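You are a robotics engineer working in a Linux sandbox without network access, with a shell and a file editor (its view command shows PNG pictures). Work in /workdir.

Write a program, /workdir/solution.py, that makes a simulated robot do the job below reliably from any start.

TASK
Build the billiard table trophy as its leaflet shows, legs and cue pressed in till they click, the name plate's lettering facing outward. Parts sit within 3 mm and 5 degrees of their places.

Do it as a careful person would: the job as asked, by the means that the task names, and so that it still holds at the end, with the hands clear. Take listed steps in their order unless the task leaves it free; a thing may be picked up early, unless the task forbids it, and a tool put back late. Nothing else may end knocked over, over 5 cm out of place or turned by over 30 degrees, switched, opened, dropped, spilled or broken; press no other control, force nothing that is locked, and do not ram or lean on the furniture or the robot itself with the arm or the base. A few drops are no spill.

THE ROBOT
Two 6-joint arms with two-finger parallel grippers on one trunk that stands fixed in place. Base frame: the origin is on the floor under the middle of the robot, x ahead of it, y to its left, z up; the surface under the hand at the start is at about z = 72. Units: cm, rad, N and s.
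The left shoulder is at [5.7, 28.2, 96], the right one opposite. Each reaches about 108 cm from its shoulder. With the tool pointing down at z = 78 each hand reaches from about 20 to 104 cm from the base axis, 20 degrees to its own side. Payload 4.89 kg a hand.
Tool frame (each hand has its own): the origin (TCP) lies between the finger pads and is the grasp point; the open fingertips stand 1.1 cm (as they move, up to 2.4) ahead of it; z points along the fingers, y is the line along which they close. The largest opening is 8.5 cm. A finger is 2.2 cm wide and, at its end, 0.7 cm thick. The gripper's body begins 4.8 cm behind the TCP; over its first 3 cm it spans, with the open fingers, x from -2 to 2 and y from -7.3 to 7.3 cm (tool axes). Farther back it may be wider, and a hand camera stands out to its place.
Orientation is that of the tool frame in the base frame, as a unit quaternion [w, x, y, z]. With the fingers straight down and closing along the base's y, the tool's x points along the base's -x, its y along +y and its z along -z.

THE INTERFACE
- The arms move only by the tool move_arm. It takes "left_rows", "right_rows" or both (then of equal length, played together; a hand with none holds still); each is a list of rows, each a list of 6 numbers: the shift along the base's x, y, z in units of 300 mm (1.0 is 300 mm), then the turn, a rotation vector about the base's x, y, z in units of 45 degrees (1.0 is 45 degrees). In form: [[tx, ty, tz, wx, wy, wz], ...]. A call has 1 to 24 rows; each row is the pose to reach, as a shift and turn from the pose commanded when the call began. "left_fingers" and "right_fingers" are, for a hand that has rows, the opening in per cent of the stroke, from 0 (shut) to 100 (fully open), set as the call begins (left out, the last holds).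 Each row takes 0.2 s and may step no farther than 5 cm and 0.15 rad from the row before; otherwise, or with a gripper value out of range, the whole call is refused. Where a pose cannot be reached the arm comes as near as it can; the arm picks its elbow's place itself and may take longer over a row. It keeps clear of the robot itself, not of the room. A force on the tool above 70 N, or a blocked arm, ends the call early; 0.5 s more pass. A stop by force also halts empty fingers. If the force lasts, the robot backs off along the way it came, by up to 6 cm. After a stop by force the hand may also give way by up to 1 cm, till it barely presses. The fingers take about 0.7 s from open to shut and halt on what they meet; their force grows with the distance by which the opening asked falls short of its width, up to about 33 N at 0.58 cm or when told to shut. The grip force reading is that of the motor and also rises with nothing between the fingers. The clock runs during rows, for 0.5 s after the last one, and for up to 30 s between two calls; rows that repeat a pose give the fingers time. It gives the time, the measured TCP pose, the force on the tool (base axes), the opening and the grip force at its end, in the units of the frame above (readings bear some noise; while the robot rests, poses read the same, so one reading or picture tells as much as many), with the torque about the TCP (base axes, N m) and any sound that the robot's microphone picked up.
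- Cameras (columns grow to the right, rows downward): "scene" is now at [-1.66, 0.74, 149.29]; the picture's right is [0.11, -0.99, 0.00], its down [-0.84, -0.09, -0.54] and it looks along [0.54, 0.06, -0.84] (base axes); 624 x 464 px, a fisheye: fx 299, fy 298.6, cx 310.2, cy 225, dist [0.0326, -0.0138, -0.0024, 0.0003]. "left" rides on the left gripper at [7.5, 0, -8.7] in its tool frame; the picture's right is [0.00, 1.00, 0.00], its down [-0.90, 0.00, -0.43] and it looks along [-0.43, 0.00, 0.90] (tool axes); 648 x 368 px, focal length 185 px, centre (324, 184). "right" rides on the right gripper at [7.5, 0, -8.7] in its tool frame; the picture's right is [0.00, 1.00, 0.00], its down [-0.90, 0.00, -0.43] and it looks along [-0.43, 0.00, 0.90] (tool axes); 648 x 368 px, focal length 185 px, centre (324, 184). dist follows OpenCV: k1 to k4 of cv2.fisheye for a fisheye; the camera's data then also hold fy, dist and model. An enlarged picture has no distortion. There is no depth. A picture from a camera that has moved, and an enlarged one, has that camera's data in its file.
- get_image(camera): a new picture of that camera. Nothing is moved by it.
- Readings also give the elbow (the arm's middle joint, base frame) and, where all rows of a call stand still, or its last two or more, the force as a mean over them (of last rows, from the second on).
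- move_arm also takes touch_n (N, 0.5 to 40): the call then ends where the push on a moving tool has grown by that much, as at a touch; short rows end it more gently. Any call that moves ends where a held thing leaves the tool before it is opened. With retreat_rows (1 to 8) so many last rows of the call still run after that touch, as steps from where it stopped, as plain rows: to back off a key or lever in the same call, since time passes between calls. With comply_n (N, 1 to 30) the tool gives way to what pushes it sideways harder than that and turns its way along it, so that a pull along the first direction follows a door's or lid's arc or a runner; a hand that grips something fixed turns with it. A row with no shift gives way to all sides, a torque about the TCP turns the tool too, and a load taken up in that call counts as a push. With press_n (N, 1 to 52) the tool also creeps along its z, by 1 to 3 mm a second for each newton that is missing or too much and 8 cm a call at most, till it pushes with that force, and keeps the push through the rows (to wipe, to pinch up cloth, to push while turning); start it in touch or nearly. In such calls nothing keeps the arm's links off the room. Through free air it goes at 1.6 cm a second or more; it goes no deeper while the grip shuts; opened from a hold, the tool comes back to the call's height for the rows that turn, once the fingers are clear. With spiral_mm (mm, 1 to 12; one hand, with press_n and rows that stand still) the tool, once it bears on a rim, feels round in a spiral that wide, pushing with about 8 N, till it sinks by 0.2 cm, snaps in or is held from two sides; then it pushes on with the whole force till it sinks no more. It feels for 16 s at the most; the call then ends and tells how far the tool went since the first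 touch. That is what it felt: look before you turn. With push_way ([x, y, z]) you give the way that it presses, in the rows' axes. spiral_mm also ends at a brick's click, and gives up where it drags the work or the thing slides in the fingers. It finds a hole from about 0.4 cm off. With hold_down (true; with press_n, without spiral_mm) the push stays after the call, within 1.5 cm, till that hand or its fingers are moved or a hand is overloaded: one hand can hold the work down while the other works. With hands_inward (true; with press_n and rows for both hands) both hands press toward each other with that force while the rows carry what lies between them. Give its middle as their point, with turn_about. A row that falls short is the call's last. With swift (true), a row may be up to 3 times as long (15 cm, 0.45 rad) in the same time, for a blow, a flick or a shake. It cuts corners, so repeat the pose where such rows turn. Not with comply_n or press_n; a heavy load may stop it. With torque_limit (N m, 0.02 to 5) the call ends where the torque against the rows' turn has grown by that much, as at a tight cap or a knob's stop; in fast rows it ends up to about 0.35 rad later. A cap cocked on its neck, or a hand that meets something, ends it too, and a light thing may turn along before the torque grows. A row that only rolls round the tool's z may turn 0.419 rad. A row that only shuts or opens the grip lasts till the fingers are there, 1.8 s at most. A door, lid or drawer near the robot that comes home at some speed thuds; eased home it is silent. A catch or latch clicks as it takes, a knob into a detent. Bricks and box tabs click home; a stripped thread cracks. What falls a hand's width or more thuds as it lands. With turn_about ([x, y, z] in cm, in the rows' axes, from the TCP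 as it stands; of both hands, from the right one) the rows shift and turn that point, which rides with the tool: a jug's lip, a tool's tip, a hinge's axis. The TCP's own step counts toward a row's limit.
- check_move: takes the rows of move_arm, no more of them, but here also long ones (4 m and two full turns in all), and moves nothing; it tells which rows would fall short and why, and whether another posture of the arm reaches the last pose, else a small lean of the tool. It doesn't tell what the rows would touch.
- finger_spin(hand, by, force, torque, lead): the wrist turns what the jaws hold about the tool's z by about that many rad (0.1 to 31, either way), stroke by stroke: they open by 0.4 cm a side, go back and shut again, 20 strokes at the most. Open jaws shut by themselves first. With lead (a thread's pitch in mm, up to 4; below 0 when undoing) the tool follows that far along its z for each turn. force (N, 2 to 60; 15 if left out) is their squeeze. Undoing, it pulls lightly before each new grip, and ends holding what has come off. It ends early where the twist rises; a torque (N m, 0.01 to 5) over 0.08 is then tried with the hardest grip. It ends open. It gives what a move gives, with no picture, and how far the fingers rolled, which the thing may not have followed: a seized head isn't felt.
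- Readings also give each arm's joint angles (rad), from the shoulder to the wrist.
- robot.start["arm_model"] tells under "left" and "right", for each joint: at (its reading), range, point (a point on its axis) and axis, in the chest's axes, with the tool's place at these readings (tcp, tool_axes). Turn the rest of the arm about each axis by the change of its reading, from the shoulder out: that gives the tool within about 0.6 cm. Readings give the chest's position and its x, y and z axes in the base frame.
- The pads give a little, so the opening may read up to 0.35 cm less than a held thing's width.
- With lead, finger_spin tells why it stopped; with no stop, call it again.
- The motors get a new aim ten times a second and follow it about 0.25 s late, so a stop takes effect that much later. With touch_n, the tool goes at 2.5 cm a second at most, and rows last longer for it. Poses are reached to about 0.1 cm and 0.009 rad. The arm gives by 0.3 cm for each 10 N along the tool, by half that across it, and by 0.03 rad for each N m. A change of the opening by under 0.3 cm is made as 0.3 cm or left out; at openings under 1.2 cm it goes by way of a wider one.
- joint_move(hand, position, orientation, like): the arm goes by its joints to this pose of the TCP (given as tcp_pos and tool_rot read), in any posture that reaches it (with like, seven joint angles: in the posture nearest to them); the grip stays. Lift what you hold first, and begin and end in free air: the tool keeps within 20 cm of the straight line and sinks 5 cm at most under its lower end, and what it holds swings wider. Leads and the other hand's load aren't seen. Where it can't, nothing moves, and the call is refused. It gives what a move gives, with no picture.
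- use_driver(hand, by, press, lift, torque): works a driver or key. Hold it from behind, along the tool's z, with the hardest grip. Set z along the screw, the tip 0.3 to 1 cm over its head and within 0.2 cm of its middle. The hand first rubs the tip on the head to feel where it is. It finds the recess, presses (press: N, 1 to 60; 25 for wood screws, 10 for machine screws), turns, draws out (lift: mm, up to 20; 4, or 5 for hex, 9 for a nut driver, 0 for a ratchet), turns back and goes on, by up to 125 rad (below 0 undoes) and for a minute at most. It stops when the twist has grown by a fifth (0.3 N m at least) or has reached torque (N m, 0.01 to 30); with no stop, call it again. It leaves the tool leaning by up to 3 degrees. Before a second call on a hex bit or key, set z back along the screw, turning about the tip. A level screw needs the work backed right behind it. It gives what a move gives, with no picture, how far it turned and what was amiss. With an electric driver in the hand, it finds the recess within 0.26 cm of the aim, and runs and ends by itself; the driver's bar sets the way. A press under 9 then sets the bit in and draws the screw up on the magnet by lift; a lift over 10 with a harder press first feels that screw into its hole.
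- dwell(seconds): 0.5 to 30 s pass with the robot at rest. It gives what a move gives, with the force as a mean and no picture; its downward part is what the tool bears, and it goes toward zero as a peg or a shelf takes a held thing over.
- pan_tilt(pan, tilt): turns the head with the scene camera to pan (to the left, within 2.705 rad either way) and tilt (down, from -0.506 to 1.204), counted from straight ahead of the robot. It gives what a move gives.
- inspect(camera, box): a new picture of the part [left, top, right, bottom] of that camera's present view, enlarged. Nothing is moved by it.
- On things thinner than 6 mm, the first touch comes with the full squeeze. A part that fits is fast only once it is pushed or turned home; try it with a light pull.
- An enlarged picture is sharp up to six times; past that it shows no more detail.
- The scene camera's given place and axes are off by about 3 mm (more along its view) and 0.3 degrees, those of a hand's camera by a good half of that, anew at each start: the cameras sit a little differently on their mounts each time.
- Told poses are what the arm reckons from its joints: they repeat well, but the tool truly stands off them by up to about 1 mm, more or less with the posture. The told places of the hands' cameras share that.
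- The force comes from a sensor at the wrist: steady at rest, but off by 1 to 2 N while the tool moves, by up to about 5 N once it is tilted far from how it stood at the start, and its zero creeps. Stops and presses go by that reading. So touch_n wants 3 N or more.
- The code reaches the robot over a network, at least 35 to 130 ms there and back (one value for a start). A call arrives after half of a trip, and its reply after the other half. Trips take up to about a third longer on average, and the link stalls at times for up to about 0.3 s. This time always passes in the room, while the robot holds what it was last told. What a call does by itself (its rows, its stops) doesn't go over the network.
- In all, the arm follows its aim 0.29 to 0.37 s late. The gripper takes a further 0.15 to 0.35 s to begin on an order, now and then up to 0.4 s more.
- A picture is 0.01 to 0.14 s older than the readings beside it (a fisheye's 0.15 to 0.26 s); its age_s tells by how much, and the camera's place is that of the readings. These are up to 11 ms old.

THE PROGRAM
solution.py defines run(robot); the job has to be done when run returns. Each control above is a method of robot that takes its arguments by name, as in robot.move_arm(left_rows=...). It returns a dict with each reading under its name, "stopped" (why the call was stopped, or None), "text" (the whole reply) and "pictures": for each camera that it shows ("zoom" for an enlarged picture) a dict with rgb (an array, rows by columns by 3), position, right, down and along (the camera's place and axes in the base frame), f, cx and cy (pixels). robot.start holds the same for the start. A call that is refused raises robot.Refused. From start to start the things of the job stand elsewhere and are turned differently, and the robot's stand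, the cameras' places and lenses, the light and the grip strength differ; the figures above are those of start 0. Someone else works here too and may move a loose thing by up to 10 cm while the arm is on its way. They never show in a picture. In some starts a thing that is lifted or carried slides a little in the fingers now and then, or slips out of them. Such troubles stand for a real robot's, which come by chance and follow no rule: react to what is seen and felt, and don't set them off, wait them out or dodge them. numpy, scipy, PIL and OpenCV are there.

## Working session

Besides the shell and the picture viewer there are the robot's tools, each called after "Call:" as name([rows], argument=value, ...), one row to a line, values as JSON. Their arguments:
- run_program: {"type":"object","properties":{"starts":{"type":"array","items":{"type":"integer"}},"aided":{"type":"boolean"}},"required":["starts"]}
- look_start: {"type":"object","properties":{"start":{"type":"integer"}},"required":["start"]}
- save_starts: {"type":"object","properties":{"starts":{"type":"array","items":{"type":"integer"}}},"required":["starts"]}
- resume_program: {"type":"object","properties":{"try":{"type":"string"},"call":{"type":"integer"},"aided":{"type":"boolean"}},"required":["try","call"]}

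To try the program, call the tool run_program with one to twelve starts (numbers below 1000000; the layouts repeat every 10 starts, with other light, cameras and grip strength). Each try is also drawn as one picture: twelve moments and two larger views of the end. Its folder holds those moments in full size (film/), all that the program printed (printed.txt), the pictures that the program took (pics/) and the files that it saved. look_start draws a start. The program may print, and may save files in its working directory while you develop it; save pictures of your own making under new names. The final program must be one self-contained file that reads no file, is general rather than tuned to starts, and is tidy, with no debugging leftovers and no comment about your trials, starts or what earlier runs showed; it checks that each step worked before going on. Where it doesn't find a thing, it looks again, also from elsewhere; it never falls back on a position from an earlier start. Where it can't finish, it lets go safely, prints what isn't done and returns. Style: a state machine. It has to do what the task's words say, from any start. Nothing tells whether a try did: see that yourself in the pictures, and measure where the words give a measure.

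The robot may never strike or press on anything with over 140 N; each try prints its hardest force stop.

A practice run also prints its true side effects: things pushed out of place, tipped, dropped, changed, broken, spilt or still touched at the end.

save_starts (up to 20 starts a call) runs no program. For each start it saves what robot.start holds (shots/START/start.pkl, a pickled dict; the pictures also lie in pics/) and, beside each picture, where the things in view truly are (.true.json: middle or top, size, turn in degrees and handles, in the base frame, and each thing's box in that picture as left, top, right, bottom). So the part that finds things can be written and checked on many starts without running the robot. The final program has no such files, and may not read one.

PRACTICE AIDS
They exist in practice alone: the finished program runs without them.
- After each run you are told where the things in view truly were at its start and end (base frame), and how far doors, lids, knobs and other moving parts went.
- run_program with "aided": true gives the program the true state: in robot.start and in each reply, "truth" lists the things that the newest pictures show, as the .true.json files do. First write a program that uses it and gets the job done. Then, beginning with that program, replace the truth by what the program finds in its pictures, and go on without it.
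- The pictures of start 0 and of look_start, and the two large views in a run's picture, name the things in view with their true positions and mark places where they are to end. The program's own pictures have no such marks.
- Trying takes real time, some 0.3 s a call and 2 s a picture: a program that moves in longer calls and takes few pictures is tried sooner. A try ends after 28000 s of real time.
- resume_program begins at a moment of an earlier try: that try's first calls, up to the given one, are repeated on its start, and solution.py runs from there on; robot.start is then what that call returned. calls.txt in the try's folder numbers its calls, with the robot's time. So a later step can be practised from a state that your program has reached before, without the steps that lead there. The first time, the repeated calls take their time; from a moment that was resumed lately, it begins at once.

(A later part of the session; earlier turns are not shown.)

```bash
cd /workdir; for d in runs/033*; do echo "$d snaps $(grep -c 'HEARD snap' $d/log.txt) thud $(grep -c 'HEARD thud' $d/log.txt) stops $(grep -c 'STOP' $d/log.txt) other: $(grep HEARD $d/log.txt | grep -v -E 'snap|thud' | wc -l)"; done; awk '/CHOOSE cue/{f=1} f{print}' runs/033_start48/log.txt | grep -v -E "review|turned|studied|rested" | cut -c1-200 | head -150
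```

```text
runs/033_start48 snaps 5 thud 0 stops 1 other: 0
runs/033_start49 snaps 5 thud 0 stops 0 other: 0
runs/033_start50 snaps 5 thud 0 stops 0 other: 0
runs/033_start51 snaps 5 thud 0 stops 0 other: 0
runs/033_start52 snaps 5 thud 0 stops 0 other: 0
runs/033_start53 snaps 5 thud 0 stops 1 other: 0
runs/033_start54 snaps 5 thud 0 stops 0 other: 0
runs/033_start55 snaps 5 thud 0 stops 0 other: 0
runs/033_start56 snaps 5 thud 0 stops 0 other: 0
runs/033_start57 snaps 5 thud 0 stops 0 other: 0
640 992.7 == CHOOSE cue
640 992.7   pick left cue (85.07 33.84 82.92 | 179.8 0.0 165.0) cost 0.50
640 992.7 == APPROACH 
643 997.4   near cue (84.71 33.60 72.71 | -0.0 -0.0 -90.0) merit 0.69 moved [-0.37 -0.25 -0.06] free 0.70 [ 0.06 -0.02 -0.18]
643 997.4   pick (84.71 33.60 82.86 | -180.0 0.0 90.0) cost 0.49 open 1.85 None
643 997.4 == GRASP 
648 1009.1   there 0.90 0.77 [0.06 0.11 0.04]
649 1010.6   down (-0.02 0.03 0.01 | 0.1 0.2 0.3) width 0.96 0.95 40.70 [-1.9, -0.5, 0.5]
650 1012.7 == CARRY 
651 1012.7   held 0 [0.74 0.71 0.71] (0.03 -0.03 0.02 | -0.2 -0.5 -0.0)
651 1012.7   place (62.01 -5.75 83.62 | -179.8 -0.7 164.9) drop 0 cost 0.04
651 1012.7   route 4 top 88.58 lack 0.54 (62.01 -5.75 87.32 | -179.8 -0.7 164.9)
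653 1021.4 == ALIGN 
654 1021.4   held 0 [0.2  0.2  0.22] (-0.04 -0.17 -0.01 | 0.5 -0.5 -0.0)
655 1021.4   wide [0.25 0.26 0.21 0.24 0.3  0.37 0.32 0.46 0.35] (-0.93 -0.09 3.60 | 0.0 41.3 -0.1)
656 1021.4   held again 0.32 (-0.91 -0.04 3.65 | -0.1 41.0 -0.7)
657 1023.1 !! not to be made out over the work
657 1023.1 == SET_ASIDE 
661 1037.6 == SEARCH 
661 1037.6   vantage [ 39.62 -12.4   72.  ] right (41.45 -11.59 86.00 | -180.0 0.0 -156.0)
672 1047.5   found cue (37.28 -11.68 72.77 | 180.0 87.9 164.7) 0.84
672 1047.5 == CHOOSE cue
672 1047.5 == STUDY 
676 1059.2   study cue (37.26 -11.67 72.67 | -170.1 88.3 174.5) 0.76 moved [-0.02 -0.01 -0.05] 0.01
676 1059.2 == CHOOSE cue
676 1059.2   pick right cue (43.74 -13.46 74.63 | -180.0 -45.0 164.6) cost 0.71
676 1059.2 == APPROACH 
680 1068.4   near cue (37.19 -11.70 72.70 | -170.5 88.2 174.2) merit 0.89 moved [-0.07 -0.01  0.02] free 0.89 [-0.01  0.   -0.07]
680 1068.4   pick (43.64 -13.46 74.63 | 180.0 -45.0 164.7) cost 0.72 open 2.02 None
680 1068.4 == GRASP 
684 1074.4   there 0.77 0.66 [ 0.03 -0.01 -0.01]
685 1075.7   down (0.01 0.01 0.01 | -0.1 -0.3 -0.2) width 1.12 1.12 40.30 [-1.0, 0.5, -0.8]
686 1077.8 == CARRY 
687 1077.8   held 0 [0.65 0.65 0.66] (0.02 0.03 -0.07 | -0.2 0.4 0.1)
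687 1077.8   place (59.93 -6.35 80.04 | -179.7 47.0 -164.6) drop 0 cost 0.49
689 1085.3 == ALIGN 
690 1085.3   held 0 [0.62 0.61 0.62] (-0.01 0.03 0.05 | -0.2 -0.3 0.2)
691 1085.3   work q 0.88 moved (-0.15 0.22 -0.02 | 0.2 0.0 0.1)
696 1091.9   aligned [0.05 0.   1.69]
696 1091.9 == INSERT 
697 1094.7     touch  [1.8, 0.4, 1.8] [-0.05, 0.19, 0.03]
697 1094.7   insert 4.00 left 0.08 [-0.03  0.05  0.08] [1.8, 0.4, 1.8]
698 1094.7   held 0 [0.54 0.54 0.53] (0.03 -0.02 -0.00 | -0.0 0.2 0.0)
699 1094.7   work q 0.94 moved (-0.01 0.03 -0.02 | 0.1 0.0 0.0)
699 1094.7   gauged [-0.09  0.01  0.09]
699 1094.7     push 80.10 0.00 1.12
700 1097.1     push 80.06 9.30 1.12
701 1098.9     HEARD snap
701 1098.9     push 79.93 16.30 1.12
702 1100.2 == RELEASE 
704 1106.8 == CHECK 
707 1108.5   work q 0.84 moved (0.03 -0.02 0.06 | -0.1 -0.0 -0.1)
707 1108.5   placed (0.03 -0.04 0.05 | 0.6 0.1 0.0) merit 0.80 [-0.04 -0.03  0.05]
707 1108.5 == CHOOSE name plate
707 1108.5   pick left plate (79.79 27.22 75.66 | 179.7 12.4 179.7) cost 3.08
707 1108.5 == APPROACH 
712 1119.8   near plate (78.84 27.40 72.43 | 0.5 0.3 88.0) merit 0.00 moved [-0.87  0.18 -0.  ] free 0.00 [-0.05 -0.13  0.04]
712 1119.8 !! not where it was
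712 1119.8 == SEARCH 
712 1119.8   vantage [79.72 27.23 72.  ] left (80.44 29.10 86.00 | -180.0 0.0 -111.1)
722 1123.1   doubt plate (71.89 20.41 73.33 | 48.1 20.2 -4.7) 0.12
722 1123.1 == CHOOSE name plate
722 1123.1 !! not found
722 1123.1 == SURVEY 
733 1136.1   gone holder (72.96 28.58 72.06 | -0.1 -0.1 -89.9) 0.00
733 1136.1    hor(46 23 73)74 ple(53 22 74)76
733 1136.1 == CHOOSE name plate
733 1136.1   pick left plate (52.70 22.14 75.80 | -179.9 12.6 -175.1) cost 3.09
733 1136.1 == APPROACH 
737 1152.4   near plate (52.47 21.87 72.55 | 0.6 -0.1 -85.1) merit 0.40 moved [-0.18 -0.26 -0.02] free 0.69 [ 0.29  0.14 -0.37]
737 1152.4   lettering 0.11 0.00 [-1.19 -3.33 21.48]
737 1152.4   pick (52.68 22.01 75.41 | -179.9 18.3 -175.1) cost 3.09 open 8.53 None
737 1152.4 == GRASP 
741 1159.3   there 0.69 0.58 [-0.01  0.    0.18]
742 1161.5   down (-0.05 -0.02 -0.04 | 0.1 -0.3 -0.3) width 8.00 8.00 40.20 [-0.4, -1.5, 2.3]
743 1163.6 == CARRY 
744 1163.6   held 0 [0.91 0.91 0.91] (-0.06 -0.05 -0.23 | 0.4 -0.0 -0.0)
744 1163.6   lettering 0.18 0.00 [ 0.03 -9.01 10.01]
744 1163.6   place (62.05 4.80 76.29 | 179.7 11.9 180.0) drop 0 cost 0.09
745 1167.3 == ALIGN 
746 1167.3   held 0 [0.94 0.94 0.94] (-0.02 -0.02 0.01 | -0.2 -0.3 -0.0)
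747 1167.3   work q 0.89 moved (0.14 -0.16 -0.06 | 0.1 0.1 0.2)
749 1170.7   aligned [ 0.04 -0.03  1.89  0.01 -0.03  1.92]
749 1170.7 == INSERT 
750 1173.8     touch  [-0.6, -0.5, 0.9] [0.07, -0.14, 0.0]
750 1173.8   insert 4.00 left 0.01 [-0.01 -0.03  0.01  0.01 -0.03 -0.  ] [-0.6, -0.5, 0.9]
751 1173.8   held 0 [0.6  0.24 0.65] (-0.02 0.01 -0.01 | 0.1 0.2 -0.1)
752 1173.8   work q 0.86 moved (-0.02 0.00 0.03 | 0.1 -0.1 -0.1)
752 1173.8   gauged [-0.01 -0.06  0.01  0.03 -0.06 -0.01]
752 1173.8 == RELEASE 
754 1178.0 == CHECK 
757 1179.0   work q 0.85 moved (0.01 -0.05 -0.01 | -0.3 -0.0 -0.0)
757 1179.0   placed (0.06 -0.05 -0.11 | -0.6 -0.2 0.1) merit 0.77 [-0.05 -0.06 -0.12 -0.05 -0.06 -0.1 ]
757 1179.0   lettering 0.19 0.00 [ 0.08 -9.22 17.97]
757 1179.0 == CHOOSE 
757 1179.0 == REVIEW 
762 1181.4   work q 0.71 moved (-0.05 0.02 0.06 | 0.1 -0.1 -0.2)
```

```bash
cd /workdir; ls; ls runs | tail -15; wc -l src/*; sed -n 640,665p runs/033_start48/calls.txt | cut -c1-260
```

```text
__pycache__
at.py
build.sh
dbg.py
devlib.py
e1.py
e10.py
e11.py
e12.py
e13.py
e14.py
e15.py
e16.py
e17.py
e18.py
e19.py
e2.py
e3.py
e4.py
e5.py
e6.py
e7.py
e8.py
e9.py
ed.py
exp.py
faults
gmm.py
mc.py
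montage.py
odd.py
ov.py
pics
pv.py
resume.py
runs
shapefit.py
shots
sim.py
solution.py
src
st.py
start0
t1.py
t10.py
t11.py
t12.py
t13.py
t14.py
t15.py
t16.py
t17.py
t18.py
t19.py
t2.py
t20.py
t21.py
t22.py
t23.py
t24.py
t25.py
t26.py
t27.py
t28.py
t29.py
t3.py
t30.py
t31.py
t32.py
t33.py
t34.py
t35.py
t36.py
t37.py
t38.py
t4.py
t5.py
t6.py
t7.py
t8.py
t9.py
t9.sh
train.py
v
xlib.py
029_start46
029_start47
030_start47
031_start47
032_start41
033_start48
033_start49
033_start50
033_start51
033_start52
033_start53
033_start54
033_start55
033_start56
033_start57
    92 src/a_head.py
   337 src/b_shapes.py
   293 src/c_vision.py
   270 src/d_find.py
   112 src/e_world.py
   259 src/f_arm.py
   401 src/g_plan.py
    50 src/h_steps.py
   713 src/i_build.py
  2527 total
640 992.8 s inspect
641 997.4 s move_arm
642 997.4 s inspect
643 997.5 s inspect
644 1002.4 s move_arm
645 1004.5 s move_arm
646 1006.8 s move_arm
647 1009.1 s move_arm
648 1009.1 s inspect
649 1010.6 s move_arm
650 1012.7 s move_arm
651 1012.8 s inspect
652 1019.1 s move_arm
653 1021.4 s move_arm
654 1021.4 s inspect
655 1021.8 s inspect
656 1022.1 s inspect
657 1023.1 s move_arm
658 1027.0 s move_arm
659 1031.3 s move_arm
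660 1034.1 s move_arm
661 1037.6 s move_arm
662 1043.2 s move_arm
663 1047.5 s move_arm
664 1047.5 s inspect
665 1047.6 s inspect
```

```bash
cd /workdir; grep -n -i 'cue\|holder' runs/033_start48/log.txt | cut -c1-240 | tail -60
```

```text
2: 11  10.9    plh(68 5 73)85 hor(73 29 73)84 let(102 5 85)65 let(101 72 85)46 scd(83 49 80)40 bar(75 49 73)86 abs(70 72 81)43 ene(85 -8 72)95 ene(86 16 72)94 mie(84 5 72)86 bem(53 -7 74)91 bem(54 -19 74)85 lol(66 -18 73)88 lol(73 -18 73)86
544:640 992.7 == CHOOSE cue
545:640 992.7   pick left cue (85.07 33.84 82.92 | 179.8 0.0 165.0) cost 0.50
548:643 997.4   near cue (84.71 33.60 72.71 | -0.0 -0.0 -90.0) merit 0.69 moved [-0.37 -0.25 -0.06] free 0.70 [ 0.06 -0.02 -0.18]
565:672 1047.5   found cue (37.28 -11.68 72.77 | 180.0 87.9 164.7) 0.84
566:672 1047.5 == CHOOSE cue
570:676 1059.2   study cue (37.26 -11.67 72.67 | -170.1 88.3 174.5) 0.76 moved [-0.02 -0.01 -0.05] 0.01
571:676 1059.2 == CHOOSE cue
572:676 1059.2   pick right cue (43.74 -13.46 74.63 | -180.0 -45.0 164.6) cost 0.71
575:680 1068.4   near cue (37.19 -11.70 72.70 | -170.5 88.2 174.2) merit 0.89 moved [-0.07 -0.01  0.02] free 0.89 [-0.01  0.   -0.07]
613:733 1136.1   gone holder (72.96 28.58 72.06 | -0.1 -0.1 -89.9) 0.00
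663:762 1181.4   review cue 0.78 0.90 [ 0.01 -0.    0.01]
```

```bash
cd /workdir; sed -n 535,680p runs/033_start48/log.txt | cut -c1-260
```

```text
632 985.2 == INSERT 
633 986.7   insert 4.00 left 0.01 [-0.04 -0.02  0.71] [-0.5, -1.2, 1.4]
634 986.7   held 0 [0.73 0.73 0.73] (0.00 -0.01 0.00 | 0.0 0.0 0.0)
635 986.7   work q 0.76 moved (0.01 -0.01 -0.02 | 0.0 0.1 -0.0)
635 986.7   gauged [-0.03  0.01  0.74]
635 986.7 == RELEASE 
637 991.0 == CHECK 
640 992.7   work q 0.75 moved (0.02 -0.02 0.02 | -0.0 -0.1 -0.1)
640 992.7   placed (-0.01 -0.03 -0.00 | -0.0 -0.0 -0.0) merit 0.73 [-0.03  0.01 -0.  ]
640 992.7 == CHOOSE cue
640 992.7   pick left cue (85.07 33.84 82.92 | 179.8 0.0 165.0) cost 0.50
640 992.7 == APPROACH 
643 997.4   turned 1.08
643 997.4   near cue (84.71 33.60 72.71 | -0.0 -0.0 -90.0) merit 0.69 moved [-0.37 -0.25 -0.06] free 0.70 [ 0.06 -0.02 -0.18]
643 997.4   pick (84.71 33.60 82.86 | -180.0 0.0 90.0) cost 0.49 open 1.85 None
643 997.4 == GRASP 
648 1009.1   there 0.90 0.77 [0.06 0.11 0.04]
649 1010.6   down (-0.02 0.03 0.01 | 0.1 0.2 0.3) width 0.96 0.95 40.70 [-1.9, -0.5, 0.5]
650 1012.7 == CARRY 
651 1012.7   held 0 [0.74 0.71 0.71] (0.03 -0.03 0.02 | -0.2 -0.5 -0.0)
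651 1012.7   place (62.01 -5.75 83.62 | -179.8 -0.7 164.9) drop 0 cost 0.04
651 1012.7   route 4 top 88.58 lack 0.54 (62.01 -5.75 87.32 | -179.8 -0.7 164.9)
653 1021.4 == ALIGN 
654 1021.4   held 0 [0.2  0.2  0.22] (-0.04 -0.17 -0.01 | 0.5 -0.5 -0.0)
655 1021.4   wide [0.25 0.26 0.21 0.24 0.3  0.37 0.32 0.46 0.35] (-0.93 -0.09 3.60 | 0.0 41.3 -0.1)
656 1021.4   held again 0.32 (-0.91 -0.04 3.65 | -0.1 41.0 -0.7)
657 1023.1 !! not to be made out over the work
657 1023.1 == SET_ASIDE 
661 1037.6 == SEARCH 
661 1037.6   vantage [ 39.62 -12.4   72.  ] right (41.45 -11.59 86.00 | -180.0 0.0 -156.0)
672 1047.5   found cue (37.28 -11.68 72.77 | 180.0 87.9 164.7) 0.84
672 1047.5 == CHOOSE cue
672 1047.5 == STUDY 
676 1059.2   studied 0.78 0.78
676 1059.2   rested (37.26 -11.67 72.67 | -170.1 88.3 174.5) 0.76
676 1059.2   study cue (37.26 -11.67 72.67 | -170.1 88.3 174.5) 0.76 moved [-0.02 -0.01 -0.05] 0.01
676 1059.2 == CHOOSE cue
676 1059.2   pick right cue (43.74 -13.46 74.63 | -180.0 -45.0 164.6) cost 0.71
676 1059.2 == APPROACH 
680 1068.4   turned 0.13
680 1068.4   near cue (37.19 -11.70 72.70 | -170.5 88.2 174.2) merit 0.89 moved [-0.07 -0.01  0.02] free 0.89 [-0.01  0.   -0.07]
680 1068.4   pick (43.64 -13.46 74.63 | 180.0 -45.0 164.7) cost 0.72 open 2.02 None
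680 1068.4 == GRASP 
684 1074.4   there 0.77 0.66 [ 0.03 -0.01 -0.01]
685 1075.7   down (0.01 0.01 0.01 | -0.1 -0.3 -0.2) width 1.12 1.12 40.30 [-1.0, 0.5, -0.8]
686 1077.8 == CARRY 
687 1077.8   held 0 [0.65 0.65 0.66] (0.02 0.03 -0.07 | -0.2 0.4 0.1)
687 1077.8   place (59.93 -6.35 80.04 | -179.7 47.0 -164.6) drop 0 cost 0.49
689 1085.3 == ALIGN 
690 1085.3   held 0 [0.62 0.61 0.62] (-0.01 0.03 0.05 | -0.2 -0.3 0.2)
691 1085.3   work q 0.88 moved (-0.15 0.22 -0.02 | 0.2 0.0 0.1)
696 1091.9   aligned [0.05 0.   1.69]
696 1091.9 == INSERT 
697 1094.7     touch  [1.8, 0.4, 1.8] [-0.05, 0.19, 0.03]
697 1094.7   insert 4.00 left 0.08 [-0.03  0.05  0.08] [1.8, 0.4, 1.8]
698 1094.7   held 0 [0.54 0.54 0.53] (0.03 -0.02 -0.00 | -0.0 0.2 0.0)
699 1094.7   work q 0.94 moved (-0.01 0.03 -0.02 | 0.1 0.0 0.0)
699 1094.7   gauged [-0.09  0.01  0.09]
699 1094.7     push 80.10 0.00 1.12
700 1097.1     push 80.06 9.30 1.12
701 1098.9     HEARD snap
701 1098.9     push 79.93 16.30 1.12
702 1100.2 == RELEASE 
704 1106.8 == CHECK 
707 1108.5   work q 0.84 moved (0.03 -0.02 0.06 | -0.1 -0.0 -0.1)
707 1108.5   placed (0.03 -0.04 0.05 | 0.6 0.1 0.0) merit 0.80 [-0.04 -0.03  0.05]
707 1108.5 == CHOOSE name plate
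707 1108.5   pick left plate (79.79 27.22 75.66 | 179.7 12.4 179.7) cost 3.08
707 1108.5 == APPROACH 
712 1119.8   turned 0.01
712 1119.8   near plate (78.84 27.40 72.43 | 0.5 0.3 88.0) merit 0.00 moved [-0.87  0.18 -0.  ] free 0.00 [-0.05 -0.13  0.04]
712 1119.8 !! not where it was
712 1119.8 == SEARCH 
712 1119.8   vantage [79.72 27.23 72.  ] left (80.44 29.10 86.00 | -180.0 0.0 -111.1)
722 1123.1   doubt plate (71.89 20.41 73.33 | 48.1 20.2 -4.7) 0.12
722 1123.1 == CHOOSE name plate
722 1123.1 !! not found
722 1123.1 == SURVEY 
733 1136.1   gone holder (72.96 28.58 72.06 | -0.1 -0.1 -89.9) 0.00
733 1136.1    hor(46 23 73)74 ple(53 22 74)76
733 1136.1 == CHOOSE name plate
733 1136.1   pick left plate (52.70 22.14 75.80 | -179.9 12.6 -175.1) cost 3.09
733 1136.1 == APPROACH 
737 1152.4   turned 0.93
737 1152.4   near plate (52.47 21.87 72.55 | 0.6 -0.1 -85.1) merit 0.40 moved [-0.18 -0.26 -0.02] free 0.69 [ 0.29  0.14 -0.37]
737 1152.4   lettering 0.11 0.00 [-1.19 -3.33 21.48]
737 1152.4   pick (52.68 22.01 75.41 | -179.9 18.3 -175.1) cost 3.09 open 8.53 None
737 1152.4 == GRASP 
741 1159.3   there 0.69 0.58 [-0.01  0.    0.18]
742 1161.5   down (-0.05 -0.02 -0.04 | 0.1 -0.3 -0.3) width 8.00 8.00 40.20 [-0.4, -1.5, 2.3]
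743 1163.6 == CARRY 
744 1163.6   held 0 [0.91 0.91 0.91] (-0.06 -0.05 -0.23 | 0.4 -0.0 -0.0)
744 1163.6   lettering 0.18 0.00 [ 0.03 -9.01 10.01]
744 1163.6   place (62.05 4.80 76.29 | 179.7 11.9 180.0) drop 0 cost 0.09
745 1167.3 == ALIGN 
746 1167.3   held 0 [0.94 0.94 0.94] (-0.02 -0.02 0.01 | -0.2 -0.3 -0.0)
747 1167.3   work q 0.89 moved (0.14 -0.16 -0.06 | 0.1 0.1 0.2)
749 1170.7   aligned [ 0.04 -0.03  1.89  0.01 -0.03  1.92]
749 1170.7 == INSERT 
750 1173.8     touch  [-0.6, -0.5, 0.9] [0.07, -0.14, 0.0]
750 1173.8   insert 4.00 left 0.01 [-0.01 -0.03  0.01  0.01 -0.03 -0.  ] [-0.6, -0.5, 0.9]
751 1173.8   held 0 [0.6  0.24 0.65] (-0.02 0.01 -0.01 | 0.1 0.2 -0.1)
752 1173.8   work q 0.86 moved (-0.02 0.00 0.03 | 0.1 -0.1 -0.1)
752 1173.8   gauged [-0.01 -0.06  0.01  0.03 -0.06 -0.01]
752 1173.8 == RELEASE 
754 1178.0 == CHECK 
757 1179.0   work q 0.85 moved (0.01 -0.05 -0.01 | -0.3 -0.0 -0.0)
757 1179.0   placed (0.06 -0.05 -0.11 | -0.6 -0.2 0.1) merit 0.77 [-0.05 -0.06 -0.12 -0.05 -0.06 -0.1 ]
757 1179.0   lettering 0.19 0.00 [ 0.08 -9.22 17.97]
757 1179.0 == CHOOSE 
757 1179.0 == REVIEW 
762 1181.4   work q 0.71 moved (-0.05 0.02 0.06 | 0.1 -0.1 -0.2)
762 1181.4   review rear left leg 0.00 0.00 [0. 0. 0.]
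762 1181.4   review rear right leg 0.00 0.00 [0. 0. 0.]
762 1181.4   review front left leg 0.43 0.36 [-0.11 -0.08 -0.08]
762 1181.4   review front right leg 0.39 0.27 [-0.05  0.   -0.  ]
762 1181.4   review rear beam 0.00 0.05 [ 0.13 -0.01  0.16  0.12 -0.01  0.18]
762 1181.4   review front beam 0.49 0.22 [ 0.02 -0.04 -0.09  0.08 -0.04 -0.11]
762 1181.4   review left slate 0.53 0.33 [-0.03 -0.09 -0.02 -0.03 -0.08 -0.02]
762 1181.4   review right slate 0.41 0.21 [ 0.03 -0.01 -0.04  0.03  0.03 -0.04]
762 1181.4   review middle slate 0.78 0.44 [ 0.03  0.01 -0.05  0.03  0.06 -0.07]
762 1181.4   review left rail 0.91 0.65 [ 0.03  0.08 -0.08  0.03  0.   -0.02]
762 1181.4   review right rail 0.62 0.56 [ 0.11 -0.03 -0.03  0.1  -0.05 -0.13]
762 1181.4   review rear rail 0.73 0.91 [ 0.13 -0.04 -0.11  0.01 -0.04 -0.03]
762 1181.4   review front rail 0.84 1.00 [ 0.05 -0.06 -0.05  0.04 -0.06 -0.09]
762 1181.4   review white ball 0.64 1.00 [-0.01  0.01 -0.01]
762 1181.4   review red ball 0.86 1.00 [ 0.01  0.03 -0.01]
762 1181.4   review yellow ball 0.79 1.00 [-0.02 -0.   -0.02]
762 1181.4   review cue 0.78 0.90 [ 0.01 -0.    0.01]
762 1181.4   review name plate 0.82 0.59 [-0.11 -0.13 -0.05 -0.04 -0.13 -0.02]
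```

```bash
cd /workdir; cat src/a_head.py src/f_arm.py src/h_steps.py
```

```text
"""Builds the billiard table trophy with two arms.

Lengths are in cm and angles in rad.  A pose is a 4 x 4 matrix.  Every thing on the bench has a
small solid model; the models are found in the pictures by colour and fitted to the edges there,
and the same models tell which grips and paths are free.
"""
from dataclasses import dataclass, field
from enum import Enum, auto
from functools import cached_property, lru_cache
from itertools import combinations, groupby, product, takewhile

import cv2
import numpy as np
from scipy.ndimage import maximum_filter1d
from scipy.optimize import least_squares, linprog
from scipy.spatial.transform import Rotation

BENCH_Z = 72.0
X, Y, Z = np.eye(3)
deg = np.radians
CLOCK, KEEP = [0, 0], [0]  # DBG
import time, pickle  # DBG
np.set_printoptions(precision=2, suppress=True, linewidth=200)  # DBG
def note(*a): open('log.txt', 'a').write('%3d %5.1f ' % (CLOCK[1], CLOCK[0]) + ' '.join('%.2f' % x if isinstance(x, (float, np.floating)) else ps(x) if getattr(x, 'shape', 0) == (4, 4) else str(x) for x in a) + '\n')  # DBG
def ps(T): return '(%.2f %.2f %.2f | %.1f %.1f %.1f)' % (*T[:3, 3], *Rotation.from_matrix(T[:3, :3]).as_euler('xyz', degrees=True))  # DBG


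# ---------------------------------------------------------------------------- poses

def pose(place=(0, 0, 0), turn=(0, 0, 0)):
    """The pose with this place and this rotation vector."""
    T = np.eye(4)
    T[:3, :3] = Rotation.from_rotvec(turn).as_matrix()
    T[:3, 3] = place
    return T


def flat(x, y, z, yaw=0.0):
    return pose((x, y, z), (0, 0, yaw))


def inv(T):
    out = np.eye(4)
    out[:3, :3] = T[:3, :3].T
    out[:3, 3] = -T[:3, :3].T @ T[:3, 3]
    return out


def carry(T, points):
    return np.asarray(points, float) @ T[:3, :3].T + T[:3, 3]


def turn_of(T):
    return Rotation.from_matrix(T[:3, :3]).as_rotvec()


def yaw_of(T):
    return np.arctan2(T[1, 0], T[0, 0])


def shifted(T, shift):
    return pose(shift) @ T


def raised(T, height):
    return shifted(T, height * Z)


def unit(v):
    v = np.asarray(v, float)
    return v / np.maximum(np.linalg.norm(v, axis=-1, keepdims=True), 1e-9)


def dot(a, b):
    return np.einsum('...k,...k->...', a, b)


def gap_between(A, B):
    """Distance and angle between two poses."""
    return np.linalg.norm(A[:3, 3] - B[:3, 3]), np.linalg.norm(turn_of(A @ inv(B)))


def change_between(A, B):
    """How far two poses differ, as the shift of a point some way out."""
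    return np.dot(gap_between(A, B), [1, 8])


def frange(low, high, step):
    """Evenly spread values from low to high, no farther apart than step."""
    return np.linspace(low, high, int(np.ceil(abs(high - low) / step - 1e-9)) + 1)


# ---------------------------------------------------------------------------- the hands and arms

DOWN = pose(turn=(0, np.pi, 0))
STROKE = 8.53
CAMERA = (7.5, 0, -8.7)
STIFFNESS = 33.0        # N for each cm that the arm gives along the tool
UPPER_ARM, FOREARM, ARM_OFFSET, WRIST_SIDE, WRIST_LINK, TOOL_LENGTH = 42.5, 39.2, 13.4, 12.7, 10.0, 24.2


def tip_ahead(width):
    """How far the fingertips stand ahead of the TCP at this opening."""
    return np.sqrt(5.75 ** 2 - (3.7 - (STROKE - width) / 2) ** 2) - 3.3


@lru_cache(maxsize=None)
def hand_shapes(width):
    """Models of the fingers, of the links and body, and of the camera, in the tool's frame."""
    tip, gap = tip_ahead(width), width / 2
    fingers, body, camera = Shape(0.28), Shape(0.7), Shape(0.7)
    for frame in (np.eye(4), flat(0, 0, 0, np.pi)):
        fingers.box(both(1.1), (gap, gap + 0.7), (tip - 3.8, tip), BLACK, frame)
        fingers.box(both(0.75), (gap + 0.7, gap + 1.35), (tip - 3.0, tip - 0.7), BLACK, frame)
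        body.box(both(1.0), (gap + 0.6, gap + 2.0), (tip - 3.9, tip - 3.0), BLACK, frame)
        body.box(both(1.4), (gap + 0.6, gap + 3.2), (tip - 5.6, tip - 3.9), BLACK, frame)
        body.box(both(1.4), (3.0, max(6.3, gap + 3.1)), (-9.0, tip - 5.4), BLACK, frame)
        knuckle = frame @ pose((0, 1.27, -7.7), (-np.arcsin((gap - 0.57) / 5.75), 0, 0))
        body.box(both(1.95), both(0.55), (2.0, 6.3), BLACK, knuckle)
    body.box(both(2.0), both(3.8), (-7.8, -4.8), BLACK).box(both(3.3), both(4.0), (-10.2, -7.8), BLACK)
    body.lathe(0, 0, [(-19, 3.9), (-10.2, 3.9)], BLACK).box((-5.4, -3.5), both(1.8), (-12, -8.2), BLACK)
    camera.box((6.6, 9.8), both(1.4), (-11.4, -8.2), BLACK).box((3.5, 7), both(1.4), (-12.5, -10.5), BLACK)
    return fingers.done(), body.done(), camera.done()


@lru_cache(maxsize=None)
def hand_points(width):
    """Points all over the hand, each with the room that it wants round it."""
    return np.vstack([Shape.rows(shape.points, [room]) for shape, room in zip(hand_shapes(width), (0, 0.25, 0.4))])


def hand_solids(tool, width):
    return sum((shape.solids for shape in hand_shapes(round(width, 1))), Solids()).at(tool)


def oriented(place, yaw, tilt=(0, 0, 0)):
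    """The tool pointing down, turned by yaw and then tilted by a level rotation vector."""
    return pose(place, tilt) @ flat(0, 0, 0, yaw) @ DOWN


def yaw_and_tilt(T):
    axis = np.cross(-Z, T[:3, 2])
    tilt = unit(axis) * np.arctan2(np.linalg.norm(axis), -T[2, 2])
    return yaw_of(pose(turn=-tilt) @ T @ inv(DOWN)), tilt


def wrapped(angle):
    return (angle + np.pi) % (2 * np.pi) - np.pi


@dataclass
class Posture:
    stretch: float          # from the shoulder to the wrist
    spin: float             # of the last joint
    yaw: float              # of the tool, counted on the way that the last joint can turn
    links: np.ndarray       # balls that cover the wrist and forearm

    @property
    def reached(self):
        return 25 < self.stretch < UPPER_ARM + FOREARM - 0.6 and abs(self.spin) < 3.0


class Interrupted(Exception):
    """A move did not go as planned: the arm met something, or its part left the fingers."""


class Rig:
    """The robot, its newest readings and a count of the snaps that it has heard."""

    def __init__(self, robot):
        self.robot, self.reading = robot, robot.start
        self.arms = [Arm(self, 'left', 1), Arm(self, 'right', -1)]
        self.bench = bench_colour(robot.start['pictures']['scene']['rgb'])
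        self.snaps = 0
        self.mover = self.arms[0]           # the arm that was moved last

    def order(self, control, **arguments):
        if CLOCK[1] > 1400: raise SystemError('too many calls')  # DBG
        self.reading = getattr(self.robot, control)(**arguments)
        self.snaps += 'snap' in self.reading.get('heard', '')
        CLOCK[:] = self.reading['time_s'], CLOCK[1] + 1  # DBG
        if self.reading.get('heard'): note('    HEARD', self.reading['heard'])  # DBG
        if self.reading['stopped']: note('    touch' if 'as much as was asked' in self.reading['stopped'] else '    STOP', self.reading['stopped'][:110] * ('as much as was asked' not in self.reading['stopped']), self.mover.reading('ft_force'), self.mover.reading('torque'))  # DBG
        return self.reading

    def enlarged(self, camera, box):
        CLOCK[1] += 1  # DBG
        return self.robot.inspect(camera=camera, box=[int(edge) for edge in box])['pictures']['zoom']


class Arm:
    def __init__(self, rig, name, side):
        self.rig, self.name, self.side = rig, name, side
        self.shoulder = np.add(rig.reading['chest position'], rig.robot.start['arm_model'][name]['point'][0])
        self.parked = oriented((40, 62 * side, 112), 0)
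        picture = rig.robot.start['pictures'][name]
        self.first_view = View(picture, bench_colour(picture['rgb']))
        self.mount = inv(self.pose) @ self.first_view.told
        self.camera_error = np.eye(4)
        self.calibrated = False
        self.loaded = False                 # it is meant to hold a part
        self.misses = []                    # grips that have failed since the last good one
        self.last_hold = None               # where it was last known to do so

    def reading(self, name):
        return self.rig.reading[f'{self.name}_{name}']

    @property
    def pose(self):
        return pose(self.reading('tcp_pos'), Rotation.from_quat(self.reading('tool_rot'), scalar_first=True).as_rotvec())

    @property
    def width(self):
        return float(np.clip(self.reading('gripper_width'), 0, STROKE))

    @property
    def holding(self):
        return self.width > 0.2 and self.reading('grasp_force') > 8

    @property
    def solids(self):
        """The parts of the hand that may hide something from its camera."""
        fingers, body, _ = hand_shapes(round(self.width, 1))
        hand = fingers.solids + body.solids
        return Solids(self.pose @ hand.poses, hand.halves + 0.08, hand.kinds)

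    @property
    def bulk(self):
        """The hand and forearm, as things in the other arm's way."""
        links = self.posture(self.pose).links
        balls = Solids([pose(link[:3]) for link in links], links[:, [3, 3, 3]], [SPHERE] * len(links))
        return hand_solids(self.pose, self.width) + balls

    @property
    def other(self):
        return next(arm for arm in self.rig.arms if arm is not self)

    def posture(self, T):
        along = T[:3, 2]
        centre = T[:3, 3] - TOOL_LENGTH * along
        x, y, _ = centre - self.shoulder
        heading = np.arctan2(y, x) + self.side * np.arcsin(ARM_OFFSET / max(np.hypot(x, y), ARM_OFFSET))
        across = np.array([-np.sin(heading), np.cos(heading), 0])
        link = unit(np.cross(along, across))
        bend = centre - WRIST_LINK * link
        wrist = bend + WRIST_SIDE * self.side * across
        stretch, out = np.linalg.norm(wrist - self.shoulder), unit(wrist - self.shoulder)
        part = (stretch ** 2 + UPPER_ARM ** 2 - FOREARM ** 2) / (2 * stretch)
        elbow = self.shoulder + part * out + np.sqrt(max(UPPER_ARM ** 2 - part ** 2, 0)) * np.cross(out, across)
        spin = np.arctan2(np.cross(link, T[:3, 0]) @ along, -link @ T[:3, 0])
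        joints = [centre + 5 * along, centre - 2 * along, bend - link, wrist + 2 * self.side * across]
        balls = np.vstack([joints, np.linspace(centre, bend, 3), np.linspace(bend, wrist, 4)[1:], np.linspace(wrist, elbow, 10)[1:]])
        return Posture(stretch, spin, heading + spin + wrapped(yaw_and_tilt(T)[0] - heading - spin), Shape.rows(balls, [5.2]))

    def between(self, A, B, step, turn_step=0.13):
        """Poses on the straight way from A (left out) to B."""
        yaws = np.array([self.posture(T).yaw for T in (A, B)])
        tilts = np.array([yaw_and_tilt(T)[1] for T in (A, B)])
        turn = abs(yaws[1] - yaws[0]) + np.linalg.norm(tilts[1] - tilts[0])
        count = max(1, int(np.ceil(max(np.linalg.norm(B[:3, 3] - A[:3, 3]) / step, turn / turn_step))))
        shares = np.column_stack([np.linspace(1, 0, count + 1), np.linspace(0, 1, count + 1)])[1:]
        return [oriented(share @ [A[:3, 3], B[:3, 3]], share @ yaws, share @ tilts) for share in shares]

    def play(self, poses, width=None, **options):
        """Goes through the poses, one to a row; gives the reason for a stop, if there was one."""
        self.rig.mover = self
        while poses:
            start = self.pose
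            shifts = np.array([T[:3, 3] - start[:3, 3] for T in poses[:24]])
            turns = np.array([turn_of(T @ inv(start)) for T in poses[:24]])
            count = 1 + np.argmax(np.append(np.linalg.norm(np.diff(turns, axis=0), axis=1) > 0.146, True))
            order, poses = {f'{self.name}_rows': np.hstack([shifts / 30, turns / deg(45)])[:count].tolist()}, poses[count:]
            if width is not None:
                order[f'{self.name}_fingers'] = float(np.clip(100 * width / STROKE, 0, 100))
            stop = self.rig.order('move_arm', **order, **options)['stopped']
            if self.loaded and (not self.holding or 'left the tool' in (stop or '')):
                self.last_hold = start
                raise Interrupted('it moved in the fingers')
            if stop:
                return stop
            width = None
        return None

    def through(self, corners, step):
        poses = []
        for A, B in zip([self.pose, *corners], corners):
            poses += self.between(A, B, step) + [B]
        return poses

    def go(self, poses, width=None, **options):
        if self.play(poses, width, **options):
            raise Interrupted('the arm was stopped on its way')

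    def move(self, *corners, width=None, step=3.5):
        """Goes through free air."""
        self.go(self.through(corners, step), width)

    def settle(self, target):
        """Takes out what the joints' friction has left of a move."""
        for _ in range(3):
            distance, angle = gap_between(self.pose, target)
            if distance + 4 * angle < 0.06 or self.play(self.between(self.pose, target, distance / 2 + 1e-6, 1)[:1] * 2):
                break

    def feel(self, target, force=4.0, step=0.2):
        """Goes straight toward the target, but only till something is touched."""
        return self.play(self.between(self.pose, target, step, 0.03), touch_n=force)

    def push(self, force):
        """Pushes down ever harder, till something snaps or the force is there, and eases off again."""
        snaps, zero = self.rig.snaps, self.reading('ft_force')[2]
        for _ in range(10):
            missing = force - self.reading('ft_force')[2] + zero
            note('    push', self.pose[2, 3], force - missing, self.width)  # DBG
            deeper = raised(self.pose, -min(missing / STIFFNESS, 0.5))
            if self.rig.snaps > snaps or missing < 2 or self.play(self.between(self.pose, deeper, 0.1) + [deeper]):
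                break
        self.move(raised(self.pose, (self.reading('ft_force')[2] - zero) / STIFFNESS), step=0.3)
        return self.rig.snaps > snaps

    def grip(self, width=None):
        """Sets the fingers with the arm at rest; with no width, it just takes new readings."""
        self.play([self.pose], width)

    def pixels(self, tool, points):
        """Where the hand's camera has these points, and how far ahead of it they are."""
        seen = carry(inv(tool @ self.mount), points)
        depth = np.maximum(seen[:, 2:], 3)
        return self.first_view.centre + self.first_view.focal * seen[:, :2] / depth, depth

    def in_sight(self, tool, points, obstacles):
        """Which of the points the hand's camera sees from this pose of the tool."""
        fingers, body, _ = hand_shapes(round(self.width, 1))
        hidden = (obstacles + (fingers.solids + body.solids).at(tool)).hide(points, carry(tool, CAMERA))
        return ~hidden & self.first_view.shows(self.pixels(tool, points)[0])

    def look(self, points, margin=1.0, tiles=1):
        """A view from the hand's camera that just holds these points, made of tiles x tiles enlarged pictures."""
        first, (pixels, depth) = self.first_view, self.pixels(self.pose, points)
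        spans = np.clip([pixels - first.focal * margin / depth, pixels + first.focal * margin / depth], 0, first.size)
        low, high = spans.min((0, 1)), spans.max((0, 1))
        size = first.size * max(1 / 6, *((high - low) / first.size))
        corner = np.clip((low + high - size) / 2, 0, first.size - size)
        corners = [corner + size * cell / tiles for cell in product(range(tiles), repeat=2)]
        boxes = [[*np.floor(c), *np.minimum(np.ceil(c + size / tiles) + 1, first.size)] for c in corners]
        pictures = [self.rig.enlarged(self.name, box) for box in boxes]
        picture = merged(pictures, pictures[0]['f']) if tiles > 1 else pictures[0]
        hands = self.solids + self.other.solids if self.other.loaded else self.solids
        return View(picture, first.bench, self.camera_error, hands)


# ---------------------------------------------------------------------------- the leaflet

@dataclass(eq=False)
class Step:
    """One part of the trophy: its place on the plinth, and how far above that it starts to engage."""
    name: str
    kind: str
    seat: np.ndarray
    entry: float
    marks: tuple = ((0, 0, 0),)     # points of the part that must meet the work
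    play: float = 0.15              # how far beside its place the part still finds its way in
    part: Thing = None
    home: bool = False              # it has clicked, or was felt to be all the way down
    failures: int = 0
    states: int = 0                 # how many the machine has gone through for it

    def misfit(self, T, goal):
        """How far the marks of a part at this pose are from their places."""
        return carry(T, self.marks) - carry(goal, self.marks)


@lru_cache(maxsize=1)
def assembly(*steps):
    """The model of the plinth with these steps done."""
    shape = Shape().add(SHAPES['plinth'], np.eye(4))
    for step in steps:
        if step.kind not in BALLS:
            shape.add(SHAPES[step.kind], step.seat)
    shape.tag = len(steps) - 1  # DBG
    return shape.done()


def leaflet_steps():
    middle, beam_level, slate_level, rail_level = 1.4, 6.6, 8.2, 9.1
    steps = [Step(f'{depth} {side} leg', 'leg', flat(x, y, 1.4), 1.2)
             for (x, y), (depth, side) in zip(LEG_HOLES, product(('rear', 'front'), ('left', 'right')))]
    steps += [Step(f'{name} beam', 'beam', flat(0, y, beam_level), 1.0, ((-6.6, 0, 0), (6.6, 0, 0)))
              for name, y in (('rear', 5.8), ('front', -3.0))]
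    steps += [Step(f'{name} slate', 'end slate', flat(x, middle, slate_level, yaw), 2.2, ((2.2, -4.4, 0), (2.2, 4.4, 0)))
              for name, x, yaw in (('left', -6, np.pi), ('right', 6, 0))]
    steps += [Step('middle slate', 'middle slate', flat(0, middle, slate_level), 0.9, ((0, -4.4, 0), (0, 4.4, 0)))]
    steps += [Step(f'{name} rail', 'short rail', flat(x, middle, rail_level, yaw), 1.3, ((-4.4, 0, 0), (4.4, 0, 0)))
              for name, x, yaw in (('left', -8.2, -np.pi / 2), ('right', 8.2, np.pi / 2))]
    steps += [Step(f'{name} rail', 'long rail', flat(0, y, rail_level, yaw), 0.7, ((-8.2, 0, 0.7), (8.2, 0, 0.7)))
              for name, y, yaw in (('rear', 5.8, np.pi), ('front', -3.0, 0))]
    steps += [Step(kind, kind, flat(x, y, rail_level + 0.85), 0.9) for kind, x, y in zip(BALLS, (-5, 0, 5), (2.8, middle, 0))]
    steps += [Step('cue', 'cue', flat(*CUE_HOLE, 1.4), 1.2)]
    return steps + [Step('name plate', 'plate', flat(0, SLOT_Y, 1.2), 1.4, ((-3, 0, 0), (3, 0, 0)), 0.045)]
```

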